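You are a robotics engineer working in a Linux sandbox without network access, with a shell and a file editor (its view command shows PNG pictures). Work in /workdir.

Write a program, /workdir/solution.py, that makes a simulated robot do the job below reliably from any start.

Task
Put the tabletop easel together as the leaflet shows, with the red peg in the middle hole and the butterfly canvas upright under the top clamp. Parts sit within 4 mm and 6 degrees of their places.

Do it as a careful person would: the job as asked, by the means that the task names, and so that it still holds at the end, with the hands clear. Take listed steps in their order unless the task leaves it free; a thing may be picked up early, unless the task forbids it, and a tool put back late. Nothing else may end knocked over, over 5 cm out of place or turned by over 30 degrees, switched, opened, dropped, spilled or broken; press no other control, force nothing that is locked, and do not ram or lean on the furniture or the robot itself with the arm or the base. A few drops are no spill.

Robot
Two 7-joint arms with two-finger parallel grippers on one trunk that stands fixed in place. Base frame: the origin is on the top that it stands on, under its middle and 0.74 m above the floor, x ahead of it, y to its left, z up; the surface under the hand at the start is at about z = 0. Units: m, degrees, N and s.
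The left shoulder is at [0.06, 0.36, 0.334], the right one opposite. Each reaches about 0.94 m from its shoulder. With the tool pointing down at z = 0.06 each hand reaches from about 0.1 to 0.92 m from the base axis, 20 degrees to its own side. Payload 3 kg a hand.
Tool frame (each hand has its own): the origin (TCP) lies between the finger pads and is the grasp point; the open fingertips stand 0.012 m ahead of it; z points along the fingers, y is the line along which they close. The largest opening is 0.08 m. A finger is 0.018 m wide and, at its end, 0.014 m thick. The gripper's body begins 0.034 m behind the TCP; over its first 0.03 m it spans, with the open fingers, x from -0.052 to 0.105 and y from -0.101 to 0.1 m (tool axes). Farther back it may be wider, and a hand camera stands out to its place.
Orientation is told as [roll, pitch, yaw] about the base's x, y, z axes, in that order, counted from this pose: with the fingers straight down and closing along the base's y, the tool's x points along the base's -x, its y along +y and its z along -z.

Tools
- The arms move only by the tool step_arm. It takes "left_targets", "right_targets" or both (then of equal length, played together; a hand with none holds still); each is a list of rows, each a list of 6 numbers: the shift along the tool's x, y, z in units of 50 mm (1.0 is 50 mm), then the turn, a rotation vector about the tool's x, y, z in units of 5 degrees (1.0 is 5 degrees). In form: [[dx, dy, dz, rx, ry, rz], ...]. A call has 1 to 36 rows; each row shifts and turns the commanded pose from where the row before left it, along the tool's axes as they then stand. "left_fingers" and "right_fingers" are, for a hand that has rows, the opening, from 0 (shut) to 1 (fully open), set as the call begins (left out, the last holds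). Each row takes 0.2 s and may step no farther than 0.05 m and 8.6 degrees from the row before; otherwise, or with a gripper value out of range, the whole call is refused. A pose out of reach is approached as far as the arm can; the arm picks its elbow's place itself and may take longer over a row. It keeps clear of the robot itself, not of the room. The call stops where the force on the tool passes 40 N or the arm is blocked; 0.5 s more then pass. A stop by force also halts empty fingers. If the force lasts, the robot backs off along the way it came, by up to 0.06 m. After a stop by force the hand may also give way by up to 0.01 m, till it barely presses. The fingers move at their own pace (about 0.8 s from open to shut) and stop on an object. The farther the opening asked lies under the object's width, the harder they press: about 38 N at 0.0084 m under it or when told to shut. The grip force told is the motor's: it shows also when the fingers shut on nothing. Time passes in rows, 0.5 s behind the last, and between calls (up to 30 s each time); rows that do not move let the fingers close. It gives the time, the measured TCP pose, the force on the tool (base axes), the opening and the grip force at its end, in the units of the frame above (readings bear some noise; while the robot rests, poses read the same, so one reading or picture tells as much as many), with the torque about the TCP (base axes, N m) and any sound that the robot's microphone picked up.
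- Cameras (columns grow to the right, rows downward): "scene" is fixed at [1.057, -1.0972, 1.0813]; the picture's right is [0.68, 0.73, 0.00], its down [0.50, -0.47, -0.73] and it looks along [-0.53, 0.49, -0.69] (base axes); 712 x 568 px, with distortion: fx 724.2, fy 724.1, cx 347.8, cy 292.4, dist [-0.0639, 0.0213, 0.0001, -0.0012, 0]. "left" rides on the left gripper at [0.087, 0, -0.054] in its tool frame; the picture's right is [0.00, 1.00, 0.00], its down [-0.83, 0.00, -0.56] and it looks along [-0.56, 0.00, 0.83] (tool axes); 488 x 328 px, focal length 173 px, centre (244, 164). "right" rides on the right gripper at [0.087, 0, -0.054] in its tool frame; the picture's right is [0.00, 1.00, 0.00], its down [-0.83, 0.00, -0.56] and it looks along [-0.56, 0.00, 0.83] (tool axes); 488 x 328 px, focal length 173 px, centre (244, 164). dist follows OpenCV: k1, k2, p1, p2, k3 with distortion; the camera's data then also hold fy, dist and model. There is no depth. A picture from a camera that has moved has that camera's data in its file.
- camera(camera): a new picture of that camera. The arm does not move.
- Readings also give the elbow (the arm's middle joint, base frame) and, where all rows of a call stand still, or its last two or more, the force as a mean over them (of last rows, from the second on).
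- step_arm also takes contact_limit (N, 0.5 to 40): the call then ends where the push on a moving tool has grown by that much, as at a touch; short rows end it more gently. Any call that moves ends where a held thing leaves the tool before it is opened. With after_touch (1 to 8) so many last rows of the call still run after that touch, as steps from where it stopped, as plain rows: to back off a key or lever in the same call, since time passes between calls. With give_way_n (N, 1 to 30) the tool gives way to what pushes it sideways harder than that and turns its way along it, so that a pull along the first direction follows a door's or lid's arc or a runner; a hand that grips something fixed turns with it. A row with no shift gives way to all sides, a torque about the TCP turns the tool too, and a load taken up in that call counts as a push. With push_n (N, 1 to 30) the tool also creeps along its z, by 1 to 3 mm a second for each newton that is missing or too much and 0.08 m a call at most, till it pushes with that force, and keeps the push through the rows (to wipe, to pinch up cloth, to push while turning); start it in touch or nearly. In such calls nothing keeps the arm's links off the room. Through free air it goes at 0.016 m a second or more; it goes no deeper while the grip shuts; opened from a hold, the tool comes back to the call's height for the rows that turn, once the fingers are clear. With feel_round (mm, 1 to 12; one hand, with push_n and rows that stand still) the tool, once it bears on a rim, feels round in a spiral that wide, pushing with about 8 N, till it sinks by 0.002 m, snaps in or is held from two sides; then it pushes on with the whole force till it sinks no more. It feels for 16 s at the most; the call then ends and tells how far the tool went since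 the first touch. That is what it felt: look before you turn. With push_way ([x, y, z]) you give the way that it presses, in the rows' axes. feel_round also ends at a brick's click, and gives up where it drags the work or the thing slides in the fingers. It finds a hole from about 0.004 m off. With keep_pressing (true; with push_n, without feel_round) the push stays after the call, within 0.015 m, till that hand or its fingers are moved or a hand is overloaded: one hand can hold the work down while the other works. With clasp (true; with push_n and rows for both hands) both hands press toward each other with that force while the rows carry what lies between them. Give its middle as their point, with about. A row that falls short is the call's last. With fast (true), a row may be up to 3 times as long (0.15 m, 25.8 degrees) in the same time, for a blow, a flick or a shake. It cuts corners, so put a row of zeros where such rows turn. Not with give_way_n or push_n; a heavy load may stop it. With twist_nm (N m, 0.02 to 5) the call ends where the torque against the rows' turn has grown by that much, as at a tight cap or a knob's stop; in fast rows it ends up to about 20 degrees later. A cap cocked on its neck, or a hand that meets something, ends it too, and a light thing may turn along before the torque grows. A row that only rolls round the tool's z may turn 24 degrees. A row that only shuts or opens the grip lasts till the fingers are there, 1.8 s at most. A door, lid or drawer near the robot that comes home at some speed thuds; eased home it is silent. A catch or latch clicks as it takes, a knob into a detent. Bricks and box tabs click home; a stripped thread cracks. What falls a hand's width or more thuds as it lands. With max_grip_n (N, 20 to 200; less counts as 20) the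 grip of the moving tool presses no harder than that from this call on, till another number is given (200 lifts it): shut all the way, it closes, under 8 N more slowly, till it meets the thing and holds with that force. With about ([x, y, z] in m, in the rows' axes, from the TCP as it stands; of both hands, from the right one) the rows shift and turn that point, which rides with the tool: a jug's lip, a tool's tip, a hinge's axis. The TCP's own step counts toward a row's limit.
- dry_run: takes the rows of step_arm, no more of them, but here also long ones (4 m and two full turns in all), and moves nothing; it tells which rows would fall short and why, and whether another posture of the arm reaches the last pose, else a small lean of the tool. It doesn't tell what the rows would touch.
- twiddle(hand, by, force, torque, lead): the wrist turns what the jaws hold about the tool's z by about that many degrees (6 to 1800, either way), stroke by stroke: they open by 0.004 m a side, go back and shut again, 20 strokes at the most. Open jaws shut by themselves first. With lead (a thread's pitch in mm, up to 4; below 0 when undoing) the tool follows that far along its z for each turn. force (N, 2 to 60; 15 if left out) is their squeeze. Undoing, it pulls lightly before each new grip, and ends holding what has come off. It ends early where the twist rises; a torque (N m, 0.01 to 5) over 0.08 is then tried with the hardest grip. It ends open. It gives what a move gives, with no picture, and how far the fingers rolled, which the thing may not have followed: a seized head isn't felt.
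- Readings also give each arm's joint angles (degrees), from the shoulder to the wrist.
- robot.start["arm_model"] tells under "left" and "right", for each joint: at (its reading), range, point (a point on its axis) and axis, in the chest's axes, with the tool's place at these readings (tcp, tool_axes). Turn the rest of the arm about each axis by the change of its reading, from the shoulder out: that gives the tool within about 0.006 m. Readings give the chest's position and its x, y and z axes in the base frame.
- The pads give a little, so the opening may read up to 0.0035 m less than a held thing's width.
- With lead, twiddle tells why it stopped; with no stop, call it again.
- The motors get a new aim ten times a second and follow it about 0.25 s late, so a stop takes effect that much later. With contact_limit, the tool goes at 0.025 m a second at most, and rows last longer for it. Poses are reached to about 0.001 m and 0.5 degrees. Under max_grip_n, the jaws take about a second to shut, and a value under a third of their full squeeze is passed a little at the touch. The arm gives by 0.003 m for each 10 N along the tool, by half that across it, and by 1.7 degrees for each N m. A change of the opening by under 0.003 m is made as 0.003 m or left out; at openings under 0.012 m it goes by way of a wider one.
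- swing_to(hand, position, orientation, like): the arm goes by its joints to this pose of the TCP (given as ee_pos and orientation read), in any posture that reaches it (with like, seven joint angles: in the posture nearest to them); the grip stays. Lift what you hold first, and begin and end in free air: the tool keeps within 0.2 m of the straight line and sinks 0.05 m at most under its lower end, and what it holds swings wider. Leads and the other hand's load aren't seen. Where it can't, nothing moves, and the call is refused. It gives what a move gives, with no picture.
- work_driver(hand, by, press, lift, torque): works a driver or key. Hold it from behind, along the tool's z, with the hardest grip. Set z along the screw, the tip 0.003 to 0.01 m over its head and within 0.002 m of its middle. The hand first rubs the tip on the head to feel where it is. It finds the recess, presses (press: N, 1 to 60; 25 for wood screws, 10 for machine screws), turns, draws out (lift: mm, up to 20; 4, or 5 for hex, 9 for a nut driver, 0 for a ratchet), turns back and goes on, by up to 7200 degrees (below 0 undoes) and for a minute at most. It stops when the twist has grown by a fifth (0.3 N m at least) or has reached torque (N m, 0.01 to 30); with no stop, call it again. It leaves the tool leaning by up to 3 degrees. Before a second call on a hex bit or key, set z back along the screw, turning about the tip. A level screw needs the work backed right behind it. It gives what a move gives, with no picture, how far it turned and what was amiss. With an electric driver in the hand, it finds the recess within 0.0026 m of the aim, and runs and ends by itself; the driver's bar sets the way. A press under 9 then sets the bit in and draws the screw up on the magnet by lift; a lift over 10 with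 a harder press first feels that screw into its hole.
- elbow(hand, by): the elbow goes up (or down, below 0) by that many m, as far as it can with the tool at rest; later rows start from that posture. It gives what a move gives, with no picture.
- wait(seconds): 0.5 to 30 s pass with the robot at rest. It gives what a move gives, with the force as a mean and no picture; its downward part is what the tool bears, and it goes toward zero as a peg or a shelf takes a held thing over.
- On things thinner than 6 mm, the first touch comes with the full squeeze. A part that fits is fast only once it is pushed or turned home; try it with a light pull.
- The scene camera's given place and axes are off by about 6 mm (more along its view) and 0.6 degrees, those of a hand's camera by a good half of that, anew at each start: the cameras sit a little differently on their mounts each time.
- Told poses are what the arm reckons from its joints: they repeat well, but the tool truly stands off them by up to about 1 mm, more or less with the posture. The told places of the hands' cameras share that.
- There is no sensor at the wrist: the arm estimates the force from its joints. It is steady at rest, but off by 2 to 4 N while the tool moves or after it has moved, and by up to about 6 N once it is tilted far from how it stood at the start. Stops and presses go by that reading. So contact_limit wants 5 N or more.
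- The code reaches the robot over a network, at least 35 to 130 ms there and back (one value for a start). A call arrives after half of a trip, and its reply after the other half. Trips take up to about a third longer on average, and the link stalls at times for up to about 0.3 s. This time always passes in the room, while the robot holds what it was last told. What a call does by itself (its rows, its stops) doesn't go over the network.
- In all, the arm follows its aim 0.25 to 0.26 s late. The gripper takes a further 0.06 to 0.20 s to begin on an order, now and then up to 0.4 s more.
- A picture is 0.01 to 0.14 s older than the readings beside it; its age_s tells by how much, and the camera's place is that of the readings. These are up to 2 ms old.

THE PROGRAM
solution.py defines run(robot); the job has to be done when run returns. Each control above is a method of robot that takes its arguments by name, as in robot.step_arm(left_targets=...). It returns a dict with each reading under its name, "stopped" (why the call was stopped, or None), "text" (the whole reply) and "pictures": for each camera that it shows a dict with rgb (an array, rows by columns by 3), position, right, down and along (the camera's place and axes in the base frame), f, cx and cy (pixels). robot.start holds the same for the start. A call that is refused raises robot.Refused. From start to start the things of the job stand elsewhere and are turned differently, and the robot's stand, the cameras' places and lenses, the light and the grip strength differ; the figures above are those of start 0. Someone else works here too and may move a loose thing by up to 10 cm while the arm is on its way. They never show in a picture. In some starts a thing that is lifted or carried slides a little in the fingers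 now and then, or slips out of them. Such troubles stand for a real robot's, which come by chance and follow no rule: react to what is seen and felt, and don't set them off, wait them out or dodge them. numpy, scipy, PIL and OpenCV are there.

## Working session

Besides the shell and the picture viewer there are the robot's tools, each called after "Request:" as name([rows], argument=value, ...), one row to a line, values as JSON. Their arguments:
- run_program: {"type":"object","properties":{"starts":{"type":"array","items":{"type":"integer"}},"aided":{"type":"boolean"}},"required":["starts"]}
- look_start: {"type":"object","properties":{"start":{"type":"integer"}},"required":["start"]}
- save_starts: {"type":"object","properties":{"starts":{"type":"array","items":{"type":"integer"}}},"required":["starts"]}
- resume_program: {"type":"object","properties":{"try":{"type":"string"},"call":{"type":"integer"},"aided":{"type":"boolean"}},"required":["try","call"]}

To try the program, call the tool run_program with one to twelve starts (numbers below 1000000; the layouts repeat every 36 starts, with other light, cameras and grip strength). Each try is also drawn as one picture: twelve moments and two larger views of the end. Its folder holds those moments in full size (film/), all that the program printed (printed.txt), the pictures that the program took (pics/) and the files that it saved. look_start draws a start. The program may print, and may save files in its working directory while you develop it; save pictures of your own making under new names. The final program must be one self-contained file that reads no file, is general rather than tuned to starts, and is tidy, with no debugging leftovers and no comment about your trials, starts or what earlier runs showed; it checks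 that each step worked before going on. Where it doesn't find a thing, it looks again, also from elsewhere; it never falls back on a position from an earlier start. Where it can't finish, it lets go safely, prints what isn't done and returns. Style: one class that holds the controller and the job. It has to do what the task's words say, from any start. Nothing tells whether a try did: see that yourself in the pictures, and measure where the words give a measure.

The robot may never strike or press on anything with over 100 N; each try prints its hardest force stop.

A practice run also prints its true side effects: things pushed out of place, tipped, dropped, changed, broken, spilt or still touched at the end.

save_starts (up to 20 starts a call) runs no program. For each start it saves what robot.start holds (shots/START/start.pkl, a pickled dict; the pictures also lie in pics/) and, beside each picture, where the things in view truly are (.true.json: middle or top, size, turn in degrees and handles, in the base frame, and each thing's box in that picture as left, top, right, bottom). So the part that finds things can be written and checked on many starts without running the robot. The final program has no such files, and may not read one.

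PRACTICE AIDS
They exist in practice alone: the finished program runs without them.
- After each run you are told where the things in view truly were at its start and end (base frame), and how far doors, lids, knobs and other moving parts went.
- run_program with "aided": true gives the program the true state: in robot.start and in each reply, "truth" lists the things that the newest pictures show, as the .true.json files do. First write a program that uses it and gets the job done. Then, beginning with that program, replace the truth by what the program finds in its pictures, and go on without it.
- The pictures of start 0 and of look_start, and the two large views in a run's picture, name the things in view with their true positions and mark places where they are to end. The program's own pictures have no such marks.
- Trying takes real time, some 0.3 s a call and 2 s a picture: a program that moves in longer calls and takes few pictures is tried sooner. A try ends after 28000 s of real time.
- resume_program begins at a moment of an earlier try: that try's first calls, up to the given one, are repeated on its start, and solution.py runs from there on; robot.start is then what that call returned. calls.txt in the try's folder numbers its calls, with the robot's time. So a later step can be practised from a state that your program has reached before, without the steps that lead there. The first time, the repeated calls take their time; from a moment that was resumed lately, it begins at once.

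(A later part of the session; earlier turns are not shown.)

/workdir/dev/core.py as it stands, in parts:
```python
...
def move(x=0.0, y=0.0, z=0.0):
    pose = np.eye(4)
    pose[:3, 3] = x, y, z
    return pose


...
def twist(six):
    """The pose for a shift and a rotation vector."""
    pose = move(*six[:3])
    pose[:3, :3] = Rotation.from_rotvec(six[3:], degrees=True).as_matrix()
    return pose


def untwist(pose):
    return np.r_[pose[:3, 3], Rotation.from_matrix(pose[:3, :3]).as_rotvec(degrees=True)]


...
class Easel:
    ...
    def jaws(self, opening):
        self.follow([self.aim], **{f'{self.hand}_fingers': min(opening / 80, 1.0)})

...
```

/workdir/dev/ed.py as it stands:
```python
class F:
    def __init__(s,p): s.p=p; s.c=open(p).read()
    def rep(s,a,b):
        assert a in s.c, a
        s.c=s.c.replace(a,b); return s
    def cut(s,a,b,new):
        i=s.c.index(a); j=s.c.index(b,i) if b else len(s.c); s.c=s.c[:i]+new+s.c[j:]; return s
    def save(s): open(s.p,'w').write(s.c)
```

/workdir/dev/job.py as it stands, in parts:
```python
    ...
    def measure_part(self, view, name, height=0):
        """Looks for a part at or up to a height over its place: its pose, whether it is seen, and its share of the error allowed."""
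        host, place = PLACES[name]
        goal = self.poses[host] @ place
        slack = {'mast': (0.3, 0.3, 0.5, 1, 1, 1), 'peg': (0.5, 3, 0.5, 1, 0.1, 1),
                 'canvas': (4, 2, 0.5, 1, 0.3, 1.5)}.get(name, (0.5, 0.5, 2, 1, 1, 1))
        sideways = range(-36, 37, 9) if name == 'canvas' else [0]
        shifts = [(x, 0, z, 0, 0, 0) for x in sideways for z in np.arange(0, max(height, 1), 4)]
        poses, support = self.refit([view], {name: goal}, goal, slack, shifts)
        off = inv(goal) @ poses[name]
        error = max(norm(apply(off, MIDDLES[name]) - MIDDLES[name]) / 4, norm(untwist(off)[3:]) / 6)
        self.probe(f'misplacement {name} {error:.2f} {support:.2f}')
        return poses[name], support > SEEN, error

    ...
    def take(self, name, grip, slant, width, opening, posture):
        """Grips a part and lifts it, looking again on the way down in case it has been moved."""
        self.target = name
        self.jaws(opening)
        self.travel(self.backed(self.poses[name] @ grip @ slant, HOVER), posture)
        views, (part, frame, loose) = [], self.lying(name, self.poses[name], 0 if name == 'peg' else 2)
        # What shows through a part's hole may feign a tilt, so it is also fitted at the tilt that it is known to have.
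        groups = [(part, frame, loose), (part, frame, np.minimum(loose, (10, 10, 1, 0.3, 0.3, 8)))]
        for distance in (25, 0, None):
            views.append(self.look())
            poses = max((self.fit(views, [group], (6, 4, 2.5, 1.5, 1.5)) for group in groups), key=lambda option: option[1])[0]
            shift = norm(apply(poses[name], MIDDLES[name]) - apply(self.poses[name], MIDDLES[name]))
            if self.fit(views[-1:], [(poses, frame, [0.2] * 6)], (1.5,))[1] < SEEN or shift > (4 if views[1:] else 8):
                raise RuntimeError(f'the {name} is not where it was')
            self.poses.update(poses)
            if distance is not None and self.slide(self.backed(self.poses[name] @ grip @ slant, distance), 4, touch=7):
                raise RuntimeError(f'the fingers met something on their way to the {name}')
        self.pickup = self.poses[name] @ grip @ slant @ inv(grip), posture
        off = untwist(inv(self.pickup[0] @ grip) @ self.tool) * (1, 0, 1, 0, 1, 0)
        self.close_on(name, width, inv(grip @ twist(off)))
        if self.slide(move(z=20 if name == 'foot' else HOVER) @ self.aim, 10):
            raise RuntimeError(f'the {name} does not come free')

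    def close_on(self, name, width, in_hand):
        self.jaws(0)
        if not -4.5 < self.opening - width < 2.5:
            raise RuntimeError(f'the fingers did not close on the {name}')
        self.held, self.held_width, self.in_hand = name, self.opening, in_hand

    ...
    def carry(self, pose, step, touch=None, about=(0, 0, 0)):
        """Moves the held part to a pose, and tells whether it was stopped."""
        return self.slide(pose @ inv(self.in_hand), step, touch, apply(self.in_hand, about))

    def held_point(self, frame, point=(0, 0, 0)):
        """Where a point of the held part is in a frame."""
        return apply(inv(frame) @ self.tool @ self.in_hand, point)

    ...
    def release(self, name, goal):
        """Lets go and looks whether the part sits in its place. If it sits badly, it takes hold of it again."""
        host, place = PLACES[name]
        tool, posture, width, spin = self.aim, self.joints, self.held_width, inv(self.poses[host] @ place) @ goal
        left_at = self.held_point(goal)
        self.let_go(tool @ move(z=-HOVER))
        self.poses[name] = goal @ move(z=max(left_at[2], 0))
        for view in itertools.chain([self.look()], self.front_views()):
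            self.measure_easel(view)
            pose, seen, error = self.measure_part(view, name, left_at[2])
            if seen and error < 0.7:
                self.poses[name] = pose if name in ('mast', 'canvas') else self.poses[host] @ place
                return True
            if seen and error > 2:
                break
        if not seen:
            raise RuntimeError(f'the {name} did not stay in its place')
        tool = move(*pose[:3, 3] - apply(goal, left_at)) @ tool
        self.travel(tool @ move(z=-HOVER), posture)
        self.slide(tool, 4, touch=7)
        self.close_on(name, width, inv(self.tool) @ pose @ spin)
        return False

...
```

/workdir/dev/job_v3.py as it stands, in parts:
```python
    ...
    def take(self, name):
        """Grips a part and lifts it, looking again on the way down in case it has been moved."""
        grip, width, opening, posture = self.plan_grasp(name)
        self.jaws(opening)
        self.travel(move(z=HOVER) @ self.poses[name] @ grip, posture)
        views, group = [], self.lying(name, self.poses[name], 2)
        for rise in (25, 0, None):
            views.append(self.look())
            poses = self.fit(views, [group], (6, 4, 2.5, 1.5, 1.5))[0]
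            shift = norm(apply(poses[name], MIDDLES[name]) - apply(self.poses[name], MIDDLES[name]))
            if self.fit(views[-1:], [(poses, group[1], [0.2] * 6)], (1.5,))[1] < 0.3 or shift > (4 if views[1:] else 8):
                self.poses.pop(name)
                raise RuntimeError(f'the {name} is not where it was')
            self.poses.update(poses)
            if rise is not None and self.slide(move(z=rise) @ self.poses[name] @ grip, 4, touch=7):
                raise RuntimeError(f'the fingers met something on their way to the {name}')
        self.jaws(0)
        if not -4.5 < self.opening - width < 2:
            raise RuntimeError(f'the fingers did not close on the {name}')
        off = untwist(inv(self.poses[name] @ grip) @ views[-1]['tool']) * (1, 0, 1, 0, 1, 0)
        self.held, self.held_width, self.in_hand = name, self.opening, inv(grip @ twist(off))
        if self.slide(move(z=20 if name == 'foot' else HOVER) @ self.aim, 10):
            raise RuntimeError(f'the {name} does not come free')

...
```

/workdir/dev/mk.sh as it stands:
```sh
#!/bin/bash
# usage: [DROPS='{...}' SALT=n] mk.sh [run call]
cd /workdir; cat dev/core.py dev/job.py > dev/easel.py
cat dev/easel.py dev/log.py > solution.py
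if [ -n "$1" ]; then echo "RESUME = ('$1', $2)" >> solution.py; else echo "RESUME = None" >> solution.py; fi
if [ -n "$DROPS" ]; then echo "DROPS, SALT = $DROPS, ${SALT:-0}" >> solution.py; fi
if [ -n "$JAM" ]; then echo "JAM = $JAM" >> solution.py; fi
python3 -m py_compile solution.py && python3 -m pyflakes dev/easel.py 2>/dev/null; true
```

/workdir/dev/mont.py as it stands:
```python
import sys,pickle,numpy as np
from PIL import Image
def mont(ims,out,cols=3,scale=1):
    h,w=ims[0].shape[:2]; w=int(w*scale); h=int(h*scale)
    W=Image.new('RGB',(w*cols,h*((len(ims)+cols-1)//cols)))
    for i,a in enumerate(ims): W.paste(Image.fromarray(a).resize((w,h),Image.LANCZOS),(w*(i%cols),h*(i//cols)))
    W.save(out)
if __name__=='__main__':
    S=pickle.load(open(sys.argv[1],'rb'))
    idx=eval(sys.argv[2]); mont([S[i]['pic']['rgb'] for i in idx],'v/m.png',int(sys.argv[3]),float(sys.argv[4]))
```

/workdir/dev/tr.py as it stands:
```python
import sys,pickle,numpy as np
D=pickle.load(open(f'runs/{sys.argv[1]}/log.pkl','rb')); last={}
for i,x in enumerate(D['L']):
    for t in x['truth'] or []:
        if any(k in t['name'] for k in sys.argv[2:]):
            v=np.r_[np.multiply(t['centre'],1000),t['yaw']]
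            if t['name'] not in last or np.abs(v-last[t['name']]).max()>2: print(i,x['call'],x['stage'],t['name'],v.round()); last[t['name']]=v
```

```bash
cd /workdir; cp dev/job.py dev/job_v10.py; cp dev/core.py dev/core_v10.py; python3 - <<'P'
import sys; sys.path.insert(0,'dev')
from ed import F
f=F('dev/job.py')
f.rep("""        shifts = [(x, 0, z, 0, 0, 0) for x in sideways for z in np.arange(0, max(height, 1), 4)]
""","""        shifts = [(x, 0, 0, 0, 0, 0) for x in sideways]
        shifts += [(0, 0, z, 0, cant, 0) for z in np.arange(4, height + 2, 4) for cant in range(-18, 19, 6)]
""")
f.rep("""        off = untwist(inv(self.pickup[0] @ grip) @ self.tool) * (1, 0, 1, 0, 1, 0)
        self.close_on(name, width, inv(grip @ twist(off)))
""","""        self.close_on(name, self.pickup[0], grip, width)
""")
f.rep("""    def close_on(self, name, width, in_hand):
        self.jaws(0)
""","""    def close_on(self, name, pose, grip, width):
        \"\"\"Shuts the fingers on a part. They centre and square it, so it can be off the grip only along their pads.\"\"\"
        off = untwist(inv(pose @ grip) @ self.tool) * (1, 0, 1, 0, 1, 0)
        self.jaws(0)
""")
f.rep("self.held, self.held_width, self.in_hand = name, self.opening, in_hand","self.held, self.held_width, self.in_hand = name, self.opening, inv(grip @ twist(off))")
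f.rep("""        self.close_on(name, width, inv(self.tool) @ pose @ spin)
""","""        self.close_on(name, pose @ spin, inv(self.in_hand), width)
        if name in ('ledge', 'clamp'):
            self.carry(goal @ move(z=self.held_point(goal)[2]), 1.5)
""")
f.rep("If it sits badly, it takes hold of it again.","If it sits badly, it takes hold of it again and squares it.")
f.save()
P
JAM="dict(clamp=-16)" dev/mk.sh 058_start134 105; tail -3 solution.py; grep -n "def measure_part" -A16 dev/job.py
```

```text
        print('built', len(E.built), 'cpu', round(time.process_time() - E.t0))
RESUME = ('058_start134', 105)
JAM = dict(clamp=-16)
84:    def measure_part(self, view, name, height=0):
85-        """Looks for a part at or up to a height over its place: its pose, whether it is seen, and its share of the error allowed."""
86-        host, place = PLACES[name]
87-        goal = self.poses[host] @ place
88-        slack = {'mast': (0.3, 0.3, 0.5, 1, 1, 1), 'peg': (0.5, 3, 0.5, 1, 0.1, 1),
89-                 'canvas': (4, 2, 0.5, 1, 0.3, 1.5)}.get(name, (0.5, 0.5, 2, 1, 1, 1))
90-        sideways = range(-36, 37, 9) if name == 'canvas' else [0]
91-        shifts = [(x, 0, 0, 0, 0, 0) for x in sideways]
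92-        shifts += [(0, 0, z, 0, cant, 0) for z in np.arange(4, height + 2, 4) for cant in range(-18, 19, 6)]
93-        poses, support = self.refit([view], {name: goal}, goal, slack, shifts)
94-        off = inv(goal) @ poses[name]
95-        error = max(norm(apply(off, MIDDLES[name]) - MIDDLES[name]) / 4, norm(untwist(off)[3:]) / 6)
96-        self.probe(f'misplacement {name} {error:.2f} {support:.2f}')
97-        return poses[name], support > SEEN, error
98-
99-    def front_views(self):
100-        """Views of the whole easel from in front of it, taken one by one as they are wanted."""
```

Request:
resume_program(try="058_start134", call=105, aided=true)

```text
start 134: the program ran to its end; ended at 479 s after 102 calls; force stops 0; side effects: none; picture: runs/064_start134/film.png
truly, at the start (base frame, m): easel foot middle [0.347, -0.625, 0.035], turned 141.0 degrees; easel mast middle [0.33, -0.249, 0.021], turned -179.0 degrees; ledge peg middle [0.396, -0.128, 0.015], turned 91.0 degrees; canvas ledge middle [0.449, -0.346, 0.019], turned -109.0 degrees; butterfly canvas middle [0.264, -0.191, 0.071], turned 91.0 degrees; top clamp middle [0.405, -0.196, 0.02], turned 91.0 degrees; easel parts board middle [0.345, -0.249, 0.01], turned 91.0 degrees
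truly, at the end (base frame, m): easel foot middle [0.388, -0.691, 0.035], turned -169.0 degrees; easel mast middle [0.398, -0.741, 0.169], turned -169.0 degrees; ledge peg middle [0.394, -0.72, 0.114], turned -163.0 degrees; canvas ledge middle [0.396, -0.726, 0.134], turned -169.0 degrees; butterfly canvas middle [0.399, -0.732, 0.205], turned -169.0 degrees; top clamp middle [0.401, -0.755, 0.272], turned -168.0 degrees; easel parts board middle [0.345, -0.249, 0.01], turned 91.0 degrees
Setback: the clamp did not go into its place.
The easel is put together.
built 6 cpu 56
```

```bash
cd /workdir; dev/mk.sh; tail -2 solution.py
```

```text
        print('built', len(E.built), 'cpu', round(time.process_time() - E.t0))
RESUME = None
```

Request:
run_program(starts=[139,140,141,142,143,144,145,146,147,148,149,150], aided=true)

```text
start 139: the program ran to its end; ended at 486 s after 202 calls; force stops 0; side effects: none; picture: runs/065_start139/film.png
truly, at the start (base frame, m): easel foot middle [0.314, -0.546, 0.035], turned 43.0 degrees; easel mast middle [0.282, -0.192, 0.021], turned 173.0 degrees; ledge peg middle [0.365, -0.081, 0.015], turned 83.0 degrees; canvas ledge middle [0.398, -0.257, 0.018], turned 0.0 degrees; butterfly canvas middle [0.225, -0.124, 0.071], turned 83.0 degrees; top clamp middle [0.358, -0.157, 0.02], turned -38.0 degrees; easel parts board middle [0.297, -0.194, 0.01], turned 83.0 degrees
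truly, at the end (base frame, m): easel foot middle [0.34, -0.691, 0.035], turned -170.0 degrees; easel mast middle [0.349, -0.742, 0.169], turned -170.0 degrees; ledge peg middle [0.345, -0.722, 0.114], turned -164.0 degrees; canvas ledge middle [0.345, -0.726, 0.135], turned -170.0 degrees; butterfly canvas middle [0.346, -0.734, 0.205], turned -170.0 degrees; top clamp middle [0.351, -0.756, 0.272], turned -170.0 degrees; easel leaflet middle [0.009, -0.672, 0.133], turned 85.0 degrees
Setback: the foot is not where it was.
The easel is put together.
built 6 cpu 121

start 140: the program ran to its end; ended at 440 s after 175 calls; force stops 0; side effects: none; picture: runs/065_start140/film.png
truly, at the start (base frame, m): easel foot middle [0.36, -0.633, 0.035], turned -35.0 degrees; easel mast middle [0.312, -0.208, 0.021], turned 175.0 degrees; ledge peg middle [0.391, -0.095, 0.015], turned 85.0 degrees; canvas ledge middle [0.384, -0.295, 0.019], turned 85.0 degrees; butterfly canvas middle [0.253, -0.143, 0.071], turned 85.0 degrees; top clamp middle [0.393, -0.163, 0.02], turned 85.0 degrees; easel parts board middle [0.327, -0.21, 0.01], turned 85.0 degrees
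truly, at the end (base frame, m): easel foot middle [0.37, -0.689, 0.035], turned -169.0 degrees; easel mast middle [0.379, -0.74, 0.169], turned -169.0 degrees; ledge peg middle [0.376, -0.72, 0.114], turned -164.0 degrees; canvas ledge middle [0.376, -0.724, 0.135], turned -169.0 degrees; butterfly canvas middle [0.378, -0.731, 0.205], turned -168.0 degrees; top clamp middle [0.382, -0.754, 0.272], turned -169.0 degrees
The easel is put together.
built 6 cpu 108

start 141: the program ran to its end; ended at 443 s after 178 calls; force stops 0; side effects: none; picture: runs/065_start141/film.png
truly, at the start (base frame, m): easel foot middle [0.337, -0.609, 0.035], turned 103.0 degrees; easel mast middle [0.336, -0.205, 0.021], turned 174.0 degrees; ledge peg middle [0.417, -0.093, 0.015], turned 84.0 degrees; canvas ledge middle [0.462, -0.29, 0.017], turned -147.0 degrees; butterfly canvas middle [0.278, -0.139, 0.071], turned 84.0 degrees; top clamp middle [0.418, -0.162, 0.02], turned 84.0 degrees; easel parts board middle [0.351, -0.207, 0.01], turned 84.0 degrees; easel leaflet middle [0.079, -0.724, 0.133], turned 91.0 degrees
truly, at the end (base frame, m): easel foot middle [0.393, -0.693, 0.035], turned -170.0 degrees; easel mast middle [0.401, -0.744, 0.169], turned -170.0 degrees; ledge peg middle [0.398, -0.724, 0.114], turned -165.0 degrees; canvas ledge middle [0.398, -0.728, 0.135], turned -170.0 degrees; butterfly canvas middle [0.399, -0.736, 0.205], turned -170.0 degrees; top clamp middle [0.404, -0.759, 0.272], turned -171.0 degrees; easel leaflet middle [0.079, -0.724, 0.133], turned 91.0 degrees
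The easel is put together.
built 6 cpu 103

start 142: the program ran to its end; ended at 428 s after 175 calls; force stops 0; side effects: none; picture: runs/065_start142/film.png
truly, at the start (base frame, m): easel foot middle [0.316, -0.604, 0.035], turned 116.0 degrees; easel mast middle [0.318, -0.252, 0.021], turned -178.0 degrees; ledge peg middle [0.382, -0.129, 0.015], turned 92.0 degrees; canvas ledge middle [0.401, -0.329, 0.019], turned 92.0 degrees; butterfly canvas middle [0.251, -0.195, 0.071], turned 92.0 degrees; top clamp middle [0.392, -0.197, 0.02], turned 92.0 degrees; easel parts board middle [0.333, -0.252, 0.01], turned 92.0 degrees; easel leaflet middle [0.054, -0.722, 0.133], turned 95.0 degrees
truly, at the end (base frame, m): easel foot middle [0.375, -0.692, 0.035], turned -169.0 degrees; easel mast middle [0.384, -0.743, 0.169], turned -170.0 degrees; ledge peg middle [0.381, -0.723, 0.114], turned -164.0 degrees; canvas ledge middle [0.381, -0.726, 0.135], turned -170.0 degrees; butterfly canvas middle [0.382, -0.734, 0.205], turned -169.0 degrees; top clamp middle [0.386, -0.757, 0.272], turned -169.0 degrees; easel parts board middle [0.333, -0.252, 0.01], turned 92.0 degrees
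The easel is put together.
built 6 cpu 103

start 143: the program ran to its end; ended at 550 s after 239 calls; force stops 0; side effects: none; picture: runs/065_start143/film.png
truly, at the start (base frame, m): easel foot middle [0.309, -0.63, 0.035], turned 58.0 degrees; easel mast middle [0.32, -0.245, 0.021], turned 173.0 degrees; ledge peg middle [0.403, -0.134, 0.015], turned 83.0 degrees; canvas ledge middle [0.435, -0.307, 0.019], turned 5.0 degrees; butterfly canvas middle [0.263, -0.178, 0.071], turned 83.0 degrees; top clamp middle [0.439, -0.205, 0.018], turned 53.0 degrees; easel parts board middle [0.335, -0.247, 0.01], turned 83.0 degrees; easel leaflet middle [0.039, -0.725, 0.133], turned 86.0 degrees
truly, at the end (base frame, m): easel foot middle [0.377, -0.691, 0.035], turned -170.0 degrees; easel mast middle [0.387, -0.742, 0.169], turned -170.0 degrees; ledge peg middle [0.383, -0.723, 0.114], turned -165.0 degrees; canvas ledge middle [0.383, -0.726, 0.135], turned -170.0 degrees; butterfly canvas middle [0.384, -0.734, 0.205], turned -169.0 degrees; top clamp middle [0.39, -0.757, 0.272], turned -169.0 degrees; easel parts board middle [0.335, -0.247, 0.01], turned 83.0 degrees
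Setback: the ledge slipped out of the fingers.
Setback: the clamp slipped out of the fingers.
The easel is put together.
built 6 cpu 138

start 144: the program ran to its end; ended at 463 s after 202 calls; force stops 0; side effects: none; picture: runs/065_start144/film.png
truly, at the start (base frame, m): easel foot middle [0.303, -0.641, 0.035], turned 130.0 degrees; easel mast middle [0.311, -0.22, 0.021], turned 173.0 degrees; ledge peg middle [0.395, -0.109, 0.015], turned 83.0 degrees; canvas ledge middle [0.404, -0.333, 0.019], turned -171.0 degrees; butterfly canvas middle [0.254, -0.152, 0.071], turned 83.0 degrees; top clamp middle [0.446, -0.175, 0.013], turned -111.0 degrees; easel parts board middle [0.326, -0.221, 0.01], turned 83.0 degrees
truly, at the end (base frame, m): easel foot middle [0.368, -0.689, 0.035], turned -169.0 degrees; easel mast middle [0.378, -0.74, 0.169], turned -169.0 degrees; ledge peg middle [0.374, -0.72, 0.114], turned -164.0 degrees; canvas ledge middle [0.374, -0.724, 0.135], turned -169.0 degrees; butterfly canvas middle [0.375, -0.732, 0.205], turned -169.0 degrees; top clamp middle [0.381, -0.755, 0.272], turned -169.0 degrees; easel leaflet middle [0.06, -0.697, 0.133], turned 90.0 degrees; easel parts board middle [0.326, -0.221, 0.01], turned 83.0 degrees
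Setback: the foot is not where it was.
The easel is put together.
built 6 cpu 112

start 145: the program ran to its end; ended at 440 s after 175 calls; force stops 0; side effects: none; picture: runs/065_start145/film.png
truly, at the start (base frame, m): easel foot middle [0.288, -0.539, 0.035], turned -78.0 degrees; easel mast middle [0.289, -0.164, 0.021], turned 178.0 degrees; ledge peg middle [0.363, -0.047, 0.015], turned 88.0 degrees; canvas ledge middle [0.389, -0.307, 0.019], turned 168.0 degrees; butterfly canvas middle [0.227, -0.101, 0.071], turned 88.0 degrees; top clamp middle [0.368, -0.115, 0.02], turned 88.0 degrees; easel parts board middle [0.304, -0.164, 0.01], turned 88.0 degrees
truly, at the end (base frame, m): easel foot middle [0.347, -0.689, 0.035], turned -170.0 degrees; easel mast middle [0.357, -0.74, 0.169], turned -170.0 degrees; ledge peg middle [0.353, -0.72, 0.114], turned -164.0 degrees; canvas ledge middle [0.354, -0.723, 0.135], turned -170.0 degrees; butterfly canvas middle [0.355, -0.731, 0.205], turned -169.0 degrees; top clamp middle [0.36, -0.754, 0.272], turned -170.0 degrees
The easel is put together.
built 6 cpu 105

start 146: the program ran to its end; ended at 445 s after 177 calls; force stops 0; side effects: none; picture: runs/065_start146/film.png
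truly, at the start (base frame, m): easel foot middle [0.358, -0.556, 0.035], turned 71.0 degrees; easel mast middle [0.324, -0.215, 0.021], turned 178.0 degrees; ledge peg middle [0.396, -0.097, 0.015], turned 88.0 degrees; canvas ledge middle [0.401, -0.297, 0.019], turned 88.0 degrees; butterfly canvas middle [0.261, -0.153, 0.071], turned 88.0 degrees; top clamp middle [0.432, -0.161, 0.019], turned 105.0 degrees; easel leaflet middle [0.119, -0.713, 0.133], turned 90.0 degrees; easel parts board middle [0.339, -0.215, 0.01], turned 88.0 degrees
truly, at the end (base frame, m): easel foot middle [0.381, -0.689, 0.035], turned -170.0 degrees; easel mast middle [0.391, -0.739, 0.169], turned -170.0 degrees; ledge peg middle [0.387, -0.72, 0.114], turned -165.0 degrees; canvas ledge middle [0.388, -0.723, 0.135], turned -170.0 degrees; butterfly canvas middle [0.387, -0.731, 0.205], turned -169.0 degrees; top clamp middle [0.393, -0.754, 0.272], turned -170.0 degrees; easel leaflet middle [0.119, -0.713, 0.133], turned 90.0 degrees; easel parts board middle [0.339, -0.215, 0.01], turned 88.0 degrees
The easel is put together.
built 6 cpu 105

start 147: the program ran to its end; ended at 1095 s after 418 calls; force stops 0; side effects: none; picture: runs/065_start147/film.png
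truly, at the start (base frame, m): easel foot middle [0.322, -0.592, 0.035], turned -76.0 degrees; easel mast middle [0.264, -0.178, 0.021], turned 174.0 degrees; ledge peg middle [0.345, -0.065, 0.015], turned 84.0 degrees; canvas ledge middle [0.353, -0.278, 0.019], turned -69.0 degrees; butterfly canvas middle [0.205, -0.111, 0.071], turned 84.0 degrees; top clamp middle [0.391, -0.143, 0.016], turned 139.0 degrees; easel parts board middle [0.279, -0.179, 0.01], turned 84.0 degrees
truly, at the end (base frame, m): easel foot middle [0.322, -0.711, 0.035], turned -164.0 degrees; easel mast middle [0.336, -0.76, 0.169], turned -164.0 degrees; ledge peg middle [0.33, -0.741, 0.114], turned -158.0 degrees; canvas ledge middle [0.331, -0.744, 0.135], turned -164.0 degrees; butterfly canvas middle [0.334, -0.752, 0.205], turned -164.0 degrees; top clamp middle [0.34, -0.775, 0.272], turned -163.0 degrees; easel leaflet middle [0.008, -0.69, 0.133], turned 85.0 degrees
Setback: the peg did not go into its place.
Setback: the easel is not where it was.
Setback: the canvas slipped out of the fingers.
Setback: the canvas did not go into its place.
Setback: the canvas has shifted in the fingers.
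Setback: the canvas is not where it was.
The easel is put together.
built 6 cpu 316

start 148: the program ran to its end; ended at 501 s after 210 calls; force stops 0; side effects: none; picture: runs/065_start148/film.png
truly, at the start (base frame, m): easel foot middle [0.279, -0.574, 0.035], turned 27.0 degrees; easel mast middle [0.292, -0.161, 0.021], turned -177.0 degrees; ledge peg middle [0.355, -0.038, 0.015], turned 93.0 degrees; canvas ledge middle [0.415, -0.31, 0.019], turned -49.0 degrees; butterfly canvas middle [0.224, -0.104, 0.071], turned 93.0 degrees; top clamp middle [0.41, -0.131, 0.017], turned 42.0 degrees; easel parts board middle [0.307, -0.16, 0.01], turned 93.0 degrees
truly, at the end (base frame, m): easel foot middle [0.349, -0.692, 0.035], turned -169.0 degrees; easel mast middle [0.359, -0.742, 0.169], turned -169.0 degrees; ledge peg middle [0.355, -0.723, 0.114], turned -165.0 degrees; canvas ledge middle [0.355, -0.726, 0.135], turned -170.0 degrees; butterfly canvas middle [0.357, -0.733, 0.206], turned -169.0 degrees; top clamp middle [0.362, -0.756, 0.272], turned -170.0 degrees
Setback: the clamp is not where it was.
The easel is put together.
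built 6 cpu 128

start 149: the program ran to its end; ended at 445 s after 179 calls; force stops 0; side effects: none; picture: runs/065_start149/film.png
truly, at the start (base frame, m): easel foot middle [0.241, -0.554, 0.035], turned -130.0 degrees; easel mast middle [0.238, -0.21, 0.021], turned -177.0 degrees; ledge peg middle [0.301, -0.087, 0.015], turned 93.0 degrees; canvas ledge middle [0.326, -0.309, 0.019], turned -74.0 degrees; butterfly canvas middle [0.17, -0.153, 0.071], turned 93.0 degrees; top clamp middle [0.358, -0.158, 0.015], turned -149.0 degrees; easel parts board middle [0.253, -0.209, 0.01], turned 93.0 degrees
truly, at the end (base frame, m): easel foot middle [0.294, -0.692, 0.035], turned -170.0 degrees; easel mast middle [0.303, -0.743, 0.169], turned -170.0 degrees; ledge peg middle [0.299, -0.723, 0.114], turned -163.0 degrees; canvas ledge middle [0.3, -0.727, 0.135], turned -170.0 degrees; butterfly canvas middle [0.301, -0.735, 0.205], turned -170.0 degrees; top clamp middle [0.306, -0.758, 0.272], turned -171.0 degrees
The easel is put together.
built 6 cpu 105

start 150: the program ran to its end; ended at 432 s after 177 calls; force stops 0; side effects: none; picture: runs/065_start150/film.png
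truly, at the start (base frame, m): easel foot middle [0.333, -0.565, 0.035], turned -136.0 degrees; easel mast middle [0.309, -0.209, 0.021], turned 175.0 degrees; ledge peg middle [0.388, -0.095, 0.015], turned 85.0 degrees; canvas ledge middle [0.409, -0.312, 0.019], turned 145.0 degrees; butterfly canvas middle [0.249, -0.144, 0.071], turned 85.0 degrees; top clamp middle [0.408, -0.2, 0.019], turned 86.0 degrees; easel parts board middle [0.324, -0.21, 0.01], turned 85.0 degrees
truly, at the end (base frame, m): easel foot middle [0.366, -0.69, 0.035], turned -170.0 degrees; easel mast middle [0.375, -0.741, 0.169], turned -170.0 degrees; ledge peg middle [0.371, -0.722, 0.114], turned -164.0 degrees; canvas ledge middle [0.372, -0.725, 0.135], turned -170.0 degrees; butterfly canvas middle [0.373, -0.733, 0.205], turned -169.0 degrees; top clamp middle [0.378, -0.756, 0.272], turned -170.0 degrees; easel leaflet middle [0.037, -0.677, 0.133], turned 90.0 degrees
The easel is put together.
built 6 cpu 108
```

```bash
cd /workdir; grep -n "PROBE [lmfstcd]\|TROUBLE\|SOUND\|BEGIN" runs/065_start147/notes.txt | cut -c1-150 | sed -n 8,140p; python3 dev/tr.py 065_start147 foot canvas | cut -c1-200 | grep -v "canvas ledge"
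```

```text
30:[27 stand_foot] BEGIN
39:[33 stand_foot] PROBE lower -4 [-0.9 -0.6  0.9] True
42:[36 pick_up mast] BEGIN
58:[49 put mast] BEGIN
66:[57 measure_load] PROBE load 0.70 0.70
67:[57 measure_load] PROBE slid [-0.  -0.6 -0.5 -0.  -0.1 -0. ] 0.70
72:[59 put mast] PROBE depth 1.3
76:[62 put mast] PROBE lower 28.74175449131551 [-1.2 -1.8 27.7] False
78:[63 put mast] PROBE lower 8 [-1.4 -0.4  7.3] False
81:[64 put mast] PROBE lower -9 [-0.9  0.2  1.9] True
85:[67 release mast] PROBE misplacement mast 0.33 0.81
86:[67 pick_up peg] BEGIN
101:[79 put peg] BEGIN
108:[85 measure_load] PROBE slid [-0.  -0.4 -0.3  0.  -0.   0. ] 0.65
116:[90 put peg] PROBE tip [ 1.1  8.  -1.1] 0.40
119:[92 put peg] PROBE tip [-0.  22.3 -0.4] 0.19
121:[93 put peg] TROUBLE the peg did not go into its place
123:[94 put peg] BEGIN
130:[100 measure_load] PROBE slid [ 0.1  0.2  2.7 -0.   0.  -0. ] 0.73
133:[100 put peg] TROUBLE the easel is not where it was
147:[112 find foot] BEGIN
152:[121 search] PROBE found 0.00
157:[129 search] PROBE found 0.68
163:[138 search] PROBE found 0.64
164:[138 pick_up peg] BEGIN
179:[150 put peg] BEGIN
186:[157 measure_load] PROBE slid [-0.  -0.4  0.9  0.   0.   0. ] 0.64
195:[162 put peg] PROBE tip [ 0.1  7.6 -0.6] 0.51
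198:[164 put peg] PROBE tip [ 0.1 20.5 -0.4] 0.51
204:[167 release peg] PROBE misplacement peg 0.34 0.67
205:[167 pick_up ledge] BEGIN
219:[177 put ledge] BEGIN
225:[182 measure_load] PROBE load 0.74 0.74
226:[182 measure_load] PROBE slid [-0.1 -0.1 -0.  -0.  -0.1  0.1] 0.74
232:[184 put ledge] PROBE lower 185.5 [  0.3  -0.8 191.8] True
235:[185 put ledge] PROBE lower 181.5 [  0.4  -0.7 191.1] True
237:[186 put ledge] PROBE lower 181.5 [  0.3  -0.3 181.6] False
240:[187 put ledge] PROBE lower 5 [ 1.7 -0.3  4.2] True
242:[188 put ledge] PROBE lower 5 [ 1.7 -0.1  4.5] False
245:[189 put ledge] PROBE lower -10 [1.6 0.1 0.5] True
250:[192 release ledge] PROBE misplacement ledge 0.46 0.73
251:[192 pick_up canvas] BEGIN
266:[204 put canvas] BEGIN
270:[206 put canvas] TROUBLE the canvas slipped out of the fingers
273:[209 pick_up canvas] BEGIN
274:[209 find canvas] BEGIN
279:[215 search] PROBE found 0.60
284:[220 search] PROBE found 0.61
293:[237 stand_up] PROBE clasp -2.8 [1.5, 3.4, -1.4] [-2.7, -3.3, -0.1]
294:[238 stand_up] PROBE clasp -2.9 [3.0, 2.9, -0.9] [-3.3, -2.2, -1.4]
295:[239 stand_up] PROBE clasp -3.0 [3.1, 3.7, -2.0] [-2.2, -3.8, 0.4]
296:[240 stand_up] PROBE clasp -3.1 [2.3, 2.6, -1.5] [-1.8, -2.9, 1.1]
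297:[241 stand_up] PROBE clasp -3.2 [1.8, 3.5, 0.5] [-2.9, -1.9, -0.7]
298:[242 stand_up] PROBE clasp -2.8 [2.1, 3.9, -1.1] [-2.9, -1.6, -0.6]
299:[243 stand_up] PROBE clasp -3.1 [1.6, 3.0, -0.8] [-3.3, -2.9, -0.1]
300:[244 stand_up] PROBE clasp -3.0 [1.0, 3.6, -1.0] [-1.5, -1.5, 0.1]
301:[245 stand_up] PROBE clasp -3.5 [2.6, 3.8, -0.2] [-2.1, -3.0, -1.2]
302:[246 stand_up] PROBE clasp -3.3 [2.5, 2.8, -1.0] [-4.6, -2.7, 0.4]
303:[247 stand_up] PROBE clasp -2.5 [1.3, 2.7, -1.4] [-1.0, -2.4, 0.7]
304:[248 stand_up] PROBE clasp -3.4 [2.0, 3.0, -1.9] [-3.5, -2.8, 0.3]
305:[249 stand_up] PROBE clasp -3.1 [3.2, 4.5, -0.2] [-2.4, -2.7, 0.2]
306:[250 stand_up] PROBE clasp -2.8 [1.1, 1.8, 3.2] [-4.1, -2.5, 5.5]
310:[258 find canvas] BEGIN
316:[267 search] PROBE found 0.86
321:[274 search] PROBE found 0.74
336:[287 put canvas] BEGIN
343:[294 measure_load] PROBE load 0.43 0.60
344:[294 measure_load] PROBE slid [20.6 -1.9 20.5 -1.4 25.1  1.2] 0.60
349:[296 put canvas] PROBE lower -10 [-1.  -0.3 -8.5] False
351:[297 put canvas] TROUBLE the canvas did not go into its place
353:[298 put canvas] BEGIN
360:[304 measure_load] PROBE load 0.13 0.36
361:[304 measure_load] PROBE slid [11.3  0.5  3.3  0.  19.8 -0.1] 0.36
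362:[304 measure_load] TROUBLE the canvas has shifted in the fingers
377:[317 pick_up canvas] BEGIN
390:[324 take canvas] TROUBLE the canvas is not where it was
393:[327 pick_up canvas] BEGIN
394:[327 find canvas] BEGIN
399:[350 search] PROBE found 0.78
404:[357 search] PROBE found 0.79
419:[370 put canvas] BEGIN
427:[378 measure_load] PROBE load 0.88 0.87
428:[378 measure_load] PROBE slid [-0.1 -0.4 -0.1  0.   0.1 -0. ] 0.88
435:[380 put canvas] PROBE lower -10 [ 0.  -0.3  0.7] True
441:[383 release canvas] PROBE misplacement canvas 1.53 0.77
448:[389 release canvas] PROBE misplacement canvas 0.51 0.70
449:[389 pick_up clamp] BEGIN
463:[399 put clamp] BEGIN
469:[404 measure_load] PROBE load 0.84 0.86
470:[404 measure_load] PROBE slid [-0.3 -0.5  0.3  0.  -2.4 -0.1] 0.84
475:[406 put clamp] PROBE lower 37.5 [ 0.   0.1 37.3] False
477:[407 put clamp] PROBE lower 33.5 [ 0.1  0.1 33.8] False
479:[408 put clamp] PROBE lower 5 [-0.6  0.5  4.7] False
482:[409 put clamp] PROBE lower -10 [-0.3  0.1  0.3] True
487:[412 release clamp] PROBE misplacement clamp 0.12 0.86
488:[412 inspect] BEGIN
493:[418 inspect] PROBE misplacement mast 0.28 0.73
495:[418 inspect] PROBE misplacement peg 0.10 0.65
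497:[418 inspect] PROBE misplacement ledge 0.25 0.67
499:[418 inspect] PROBE misplacement canvas 0.25 0.69
501:[418 inspect] PROBE misplacement clamp 0.19 0.71
0 5 survey easel foot [ 322. -592.   35.  -76.]
0 5 survey butterfly canvas [ 205. -111.   71.   84.]
9 36 stand_foot easel foot [ 320. -687.   35. -170.]
20 90 put peg easel foot [ 322. -688.   40. -169.]
21 92 put peg easel foot [ 321. -707.   36. -165.]
44 192 release ledge easel foot [ 322. -710.   35. -164.]
48 207 start butterfly canvas [ 273. -485.    9.  -36.]
53 264 find canvas butterfly canvas [ 316. -514.   65.  141.]
61 294 put canvas butterfly canvas [ 352. -707.  252. -164.]
62 298 start butterfly canvas [ 334. -758.  236. -160.]
63 304 put canvas butterfly canvas [ 317. -699.  259. -160.]
65 320 take canvas butterfly canvas [ 303. -533.   65.   52.]
67 324 take canvas butterfly canvas [ 303. -533.   65.  143.]
69 332 find canvas butterfly canvas [ 303. -533.   65.  147.]
83 378 put canvas butterfly canvas [ 323. -715.  239. -164.]
84 383 release canvas butterfly canvas [ 334. -752.  205. -163.]
```

View /workdir/runs/065_start147/film.png

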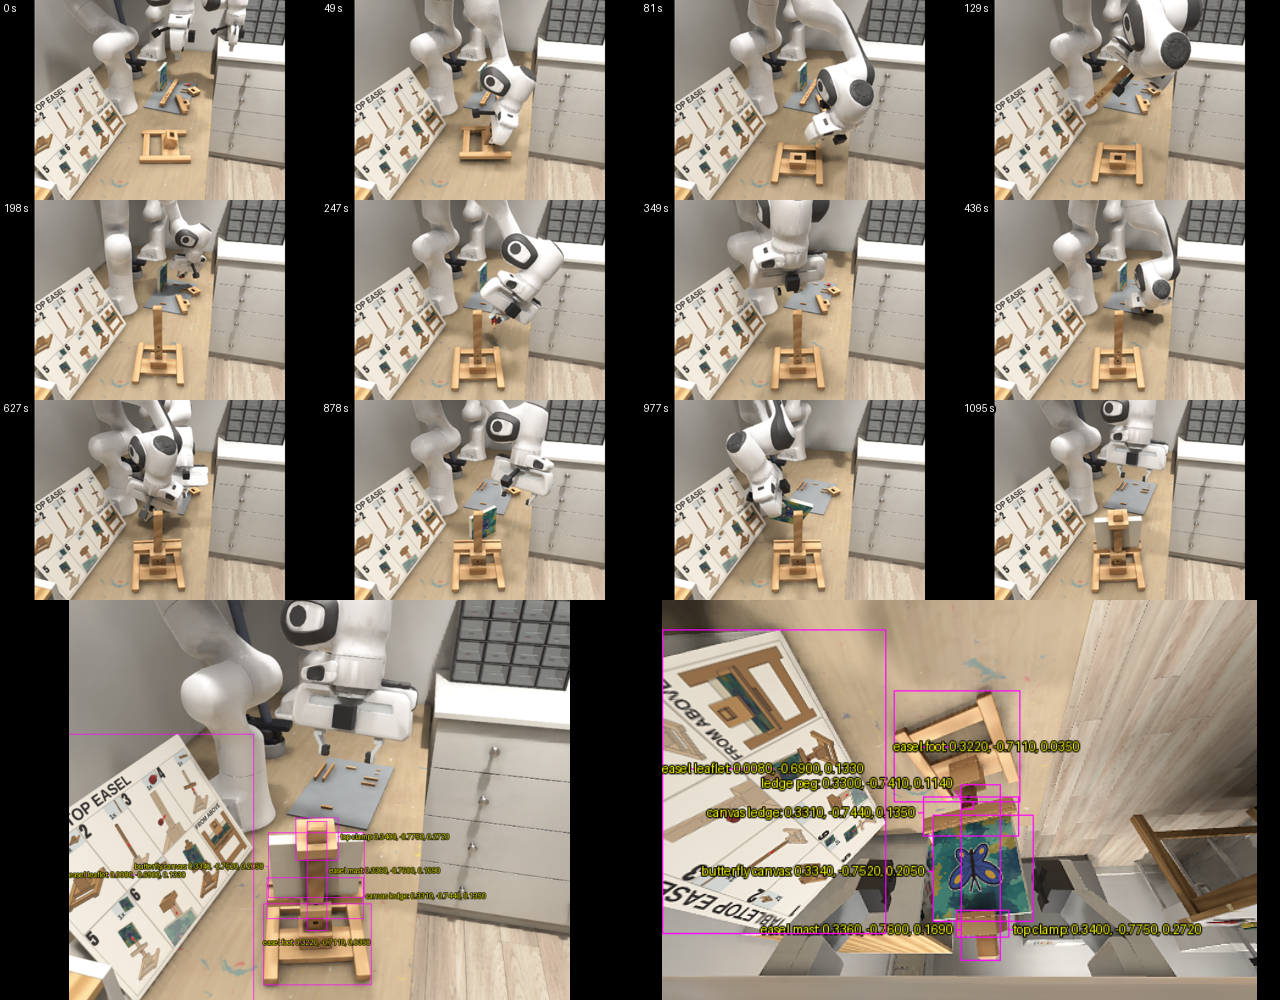

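```bash
cd /workdir; grep -H "PROBE tip" runs/05[0-9]_*/notes.txt runs/06*/notes.txt | sed 's/runs\///; s/\/notes.txt//; s/put peg\] PROBE tip//' | awk '{printf "%s%s", $0, (NR%2?"  |  ":"\n")}' | tail -45; OMP_NUM_THREADS=1 python3 dev/show.py 065_start147 "[18,19,20,21]" 2 1.5
```

```text
055_start125:[94  [-0.2 18.   1.2] 0.54  |  055_start126:[110  [-0.5  7.4  1.4] 0.51
055_start126:[112  [-0.7 15.8  1.8] 0.47  |  055_start126:[125  [-0.   6.5  1.5] 0.48
055_start126:[127  [ 0.1 17.2  1. ] 0.47  |  058_start127:[129  [ 0.1  7.5 -0.1] 0.51
058_start127:[131  [ 0.5 19.  -0.4] 0.50  |  058_start128:[121  [ 0.7  5.1 -0.7] 0.49
058_start128:[123  [ 1.  18.2 -0.8] 0.48  |  058_start128:[147  [ 1.6  8.1 -0.9] 0.48
058_start128:[149  [ 1.  20.7 -0.6] 0.49  |  058_start129:[89  [ 0.4  7.7 -0.5] 0.57
058_start129:[91  [ 0.7 19.  -0.5] 0.56  |  058_start129:[115  [ 1.8  6.8 -1.7] 0.59
058_start129:[117  [ 1.4 20.1 -1.7] 0.60  |  058_start129:[161  [ 0.3  8.  -0.6] 0.59
058_start129:[163  [ 0.3 19.2 -0.6] 0.58  |  058_start129:[188  [ 1.3  7.1 -1.2] 0.57
058_start129:[190  [ 1.8 17.7 -0. ] 0.47  |  058_start129:[238  [ 0.6  6.5 -0.6] 0.41
058_start129:[240  [ 0.4 19.6 -0.6] 0.33  |  058_start129:[253  [-0.7  6.3 -0.5] 0.41
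058_start129:[255  [ 1.2 19.3  0.8] 0.22  |  058_start129:[291  [ 0.2  7.6 -0.7] 0.56
058_start129:[293  [ 0.5 19.8 -1.4] 0.63  |  058_start129:[316  [-1.4  4.1 -2.2] 0.60
058_start129:[318  [-0.  19.6 -1.4] 0.24  |  058_start129:[354  [ 1.3  7.9 -1.2] 0.43
058_start129:[356  [ 1.  19.2  0.3] 0.44  |  058_start129:[378  [ 1.2  4.8 -2.8] 0.59
058_start129:[380  [ 3.  19.1 -1.9] 0.29  |  058_start129:[416  [-1.7  3.  -1. ] 0.59
058_start129:[429  [ 1.3  7.  -0.5] 0.56  |  058_start129:[431  [ 0.8 19.8 -0.7] 0.56
058_start130:[92  [ 0.8  8.4 -0.9] 0.51  |  058_start130:[94  [ 0.1 19.7 -0.6] 0.53
058_start131:[90  [ 0.4  8.5 -0.6] 0.55  |  058_start131:[92  [ 0.5 19.9 -0.1] 0.54
058_start132:[358  [ 0.6  6.2 -0.3] 0.57  |  058_start132:[360  [ 0.8 18.2 -0.8] 0.58
058_start133:[88  [ 0.5  7.4 -0.5] 0.54  |  058_start133:[90  [ 0.8 19.6 -0.8] 0.58
058_start134:[90  [-0.2  7.6 -0.5] 0.57  |  058_start134:[92  [-0.2 18.8 -0.4] 0.58
058_start135:[88  [ 0.2  7.5 -0.4] 0.57  |  058_start135:[90  [ 0.6 18.  -0.4] 0.53
058_start135:[116  [-0.8  6.  -2.1] 0.54  |  058_start135:[118  [-0.5 17.5 -1.2] 0.52
058_start135:[168  [ 0.1  7.  -0.5] 0.56  |  058_start135:[170  [ 0.4 18.8 -0.1] 0.55
058_start136:[90  [ 0.1  7.2 -0.4] 0.48  |  058_start136:[92  [ 0.4 20.4 -0.6] 0.47
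058_start137:[111  [ 0.4  8.4 -1. ] 0.51  |  058_start137:[113  [ 0.6 19.9 -0.7] 0.48
058_start137:[138  [ 1.9  6.5 -2. ] 0.51  |  058_start137:[140  [ 2.2 21.  -0.9] 0.31
058_start137:[175  [ 0.4  7.8 -0.8] 0.51  |  058_start137:[177  [ 0.7 19.7 -1.1] 0.48
058_start138:[93  [ 0.4  6.6 -0.7] 0.51  |  058_start138:[95  [ 0.9 19.3 -1. ] 0.49
058_start138:[119  [ 1.1  7.  -1.2] 0.52  |  058_start138:[121  [ 0.6 19.2 -1.4] 0.53
058_start138:[199  [ 0.1  7.8 -0.3] 0.50  |  058_start138:[201  [ 0.1 19.6 -0.7] 0.53
065_start139:[112  [ 0.5  6.6 -0.6] 0.59  |  065_start139:[114  [ 0.5 21.4 -0.8] 0.58
065_start140:[90  [ 0.5  7.6 -0.8] 0.56  |  065_start140:[92  [ 0.8 22.9 -1.1] 0.57
065_start141:[90  [ 0.7  8.7 -0.4] 0.52  |  065_start141:[92  [ 0.1 19.9 -0.2] 0.49
065_start142:[91  [ 0.3  6.3 -0.6] 0.52  |  065_start142:[93  [ 0.6 21.9 -1.3] 0.53
065_start143:[90  [ 0.5  7.8 -0.7] 0.51  |  065_start143:[92  [ 0.8 22.5 -0.5] 0.51
065_start144:[118  [ 0.6  7.6 -0.6] 0.58  |  065_start144:[120  [ 0.4 20.5 -0.4] 0.55
065_start145:[90  [ 0.7  7.  -0.7] 0.45  |  065_start145:[92  [ 0.6 23.  -0.9] 0.48
065_start146:[90  [ 0.4  6.4 -0.3] 0.55  |  065_start146:[92  [ 0.6 21.  -1.2] 0.53
065_start147:[90  [ 1.1  8.  -1.1] 0.40  |  065_start147:[92  [-0.  22.3 -0.4] 0.19
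065_start147:[162  [ 0.1  7.6 -0.6] 0.51  |  065_start147:[164  [ 0.1 20.5 -0.4] 0.51
065_start148:[94  [0.4 7.2 0.1] 0.58  |  065_start148:[96  [ 0.1 19.4  0. ] 0.50
065_start149:[90  [ 0.7  6.9 -1.2] 0.60  |  065_start149:[92  [ 0.9 22.  -1.9] 0.59
065_start150:[92  [ 0.5  6.  -0.3] 0.49  |  065_start150:[94  [ 0.6 21.7 -0.4] 0.49
```

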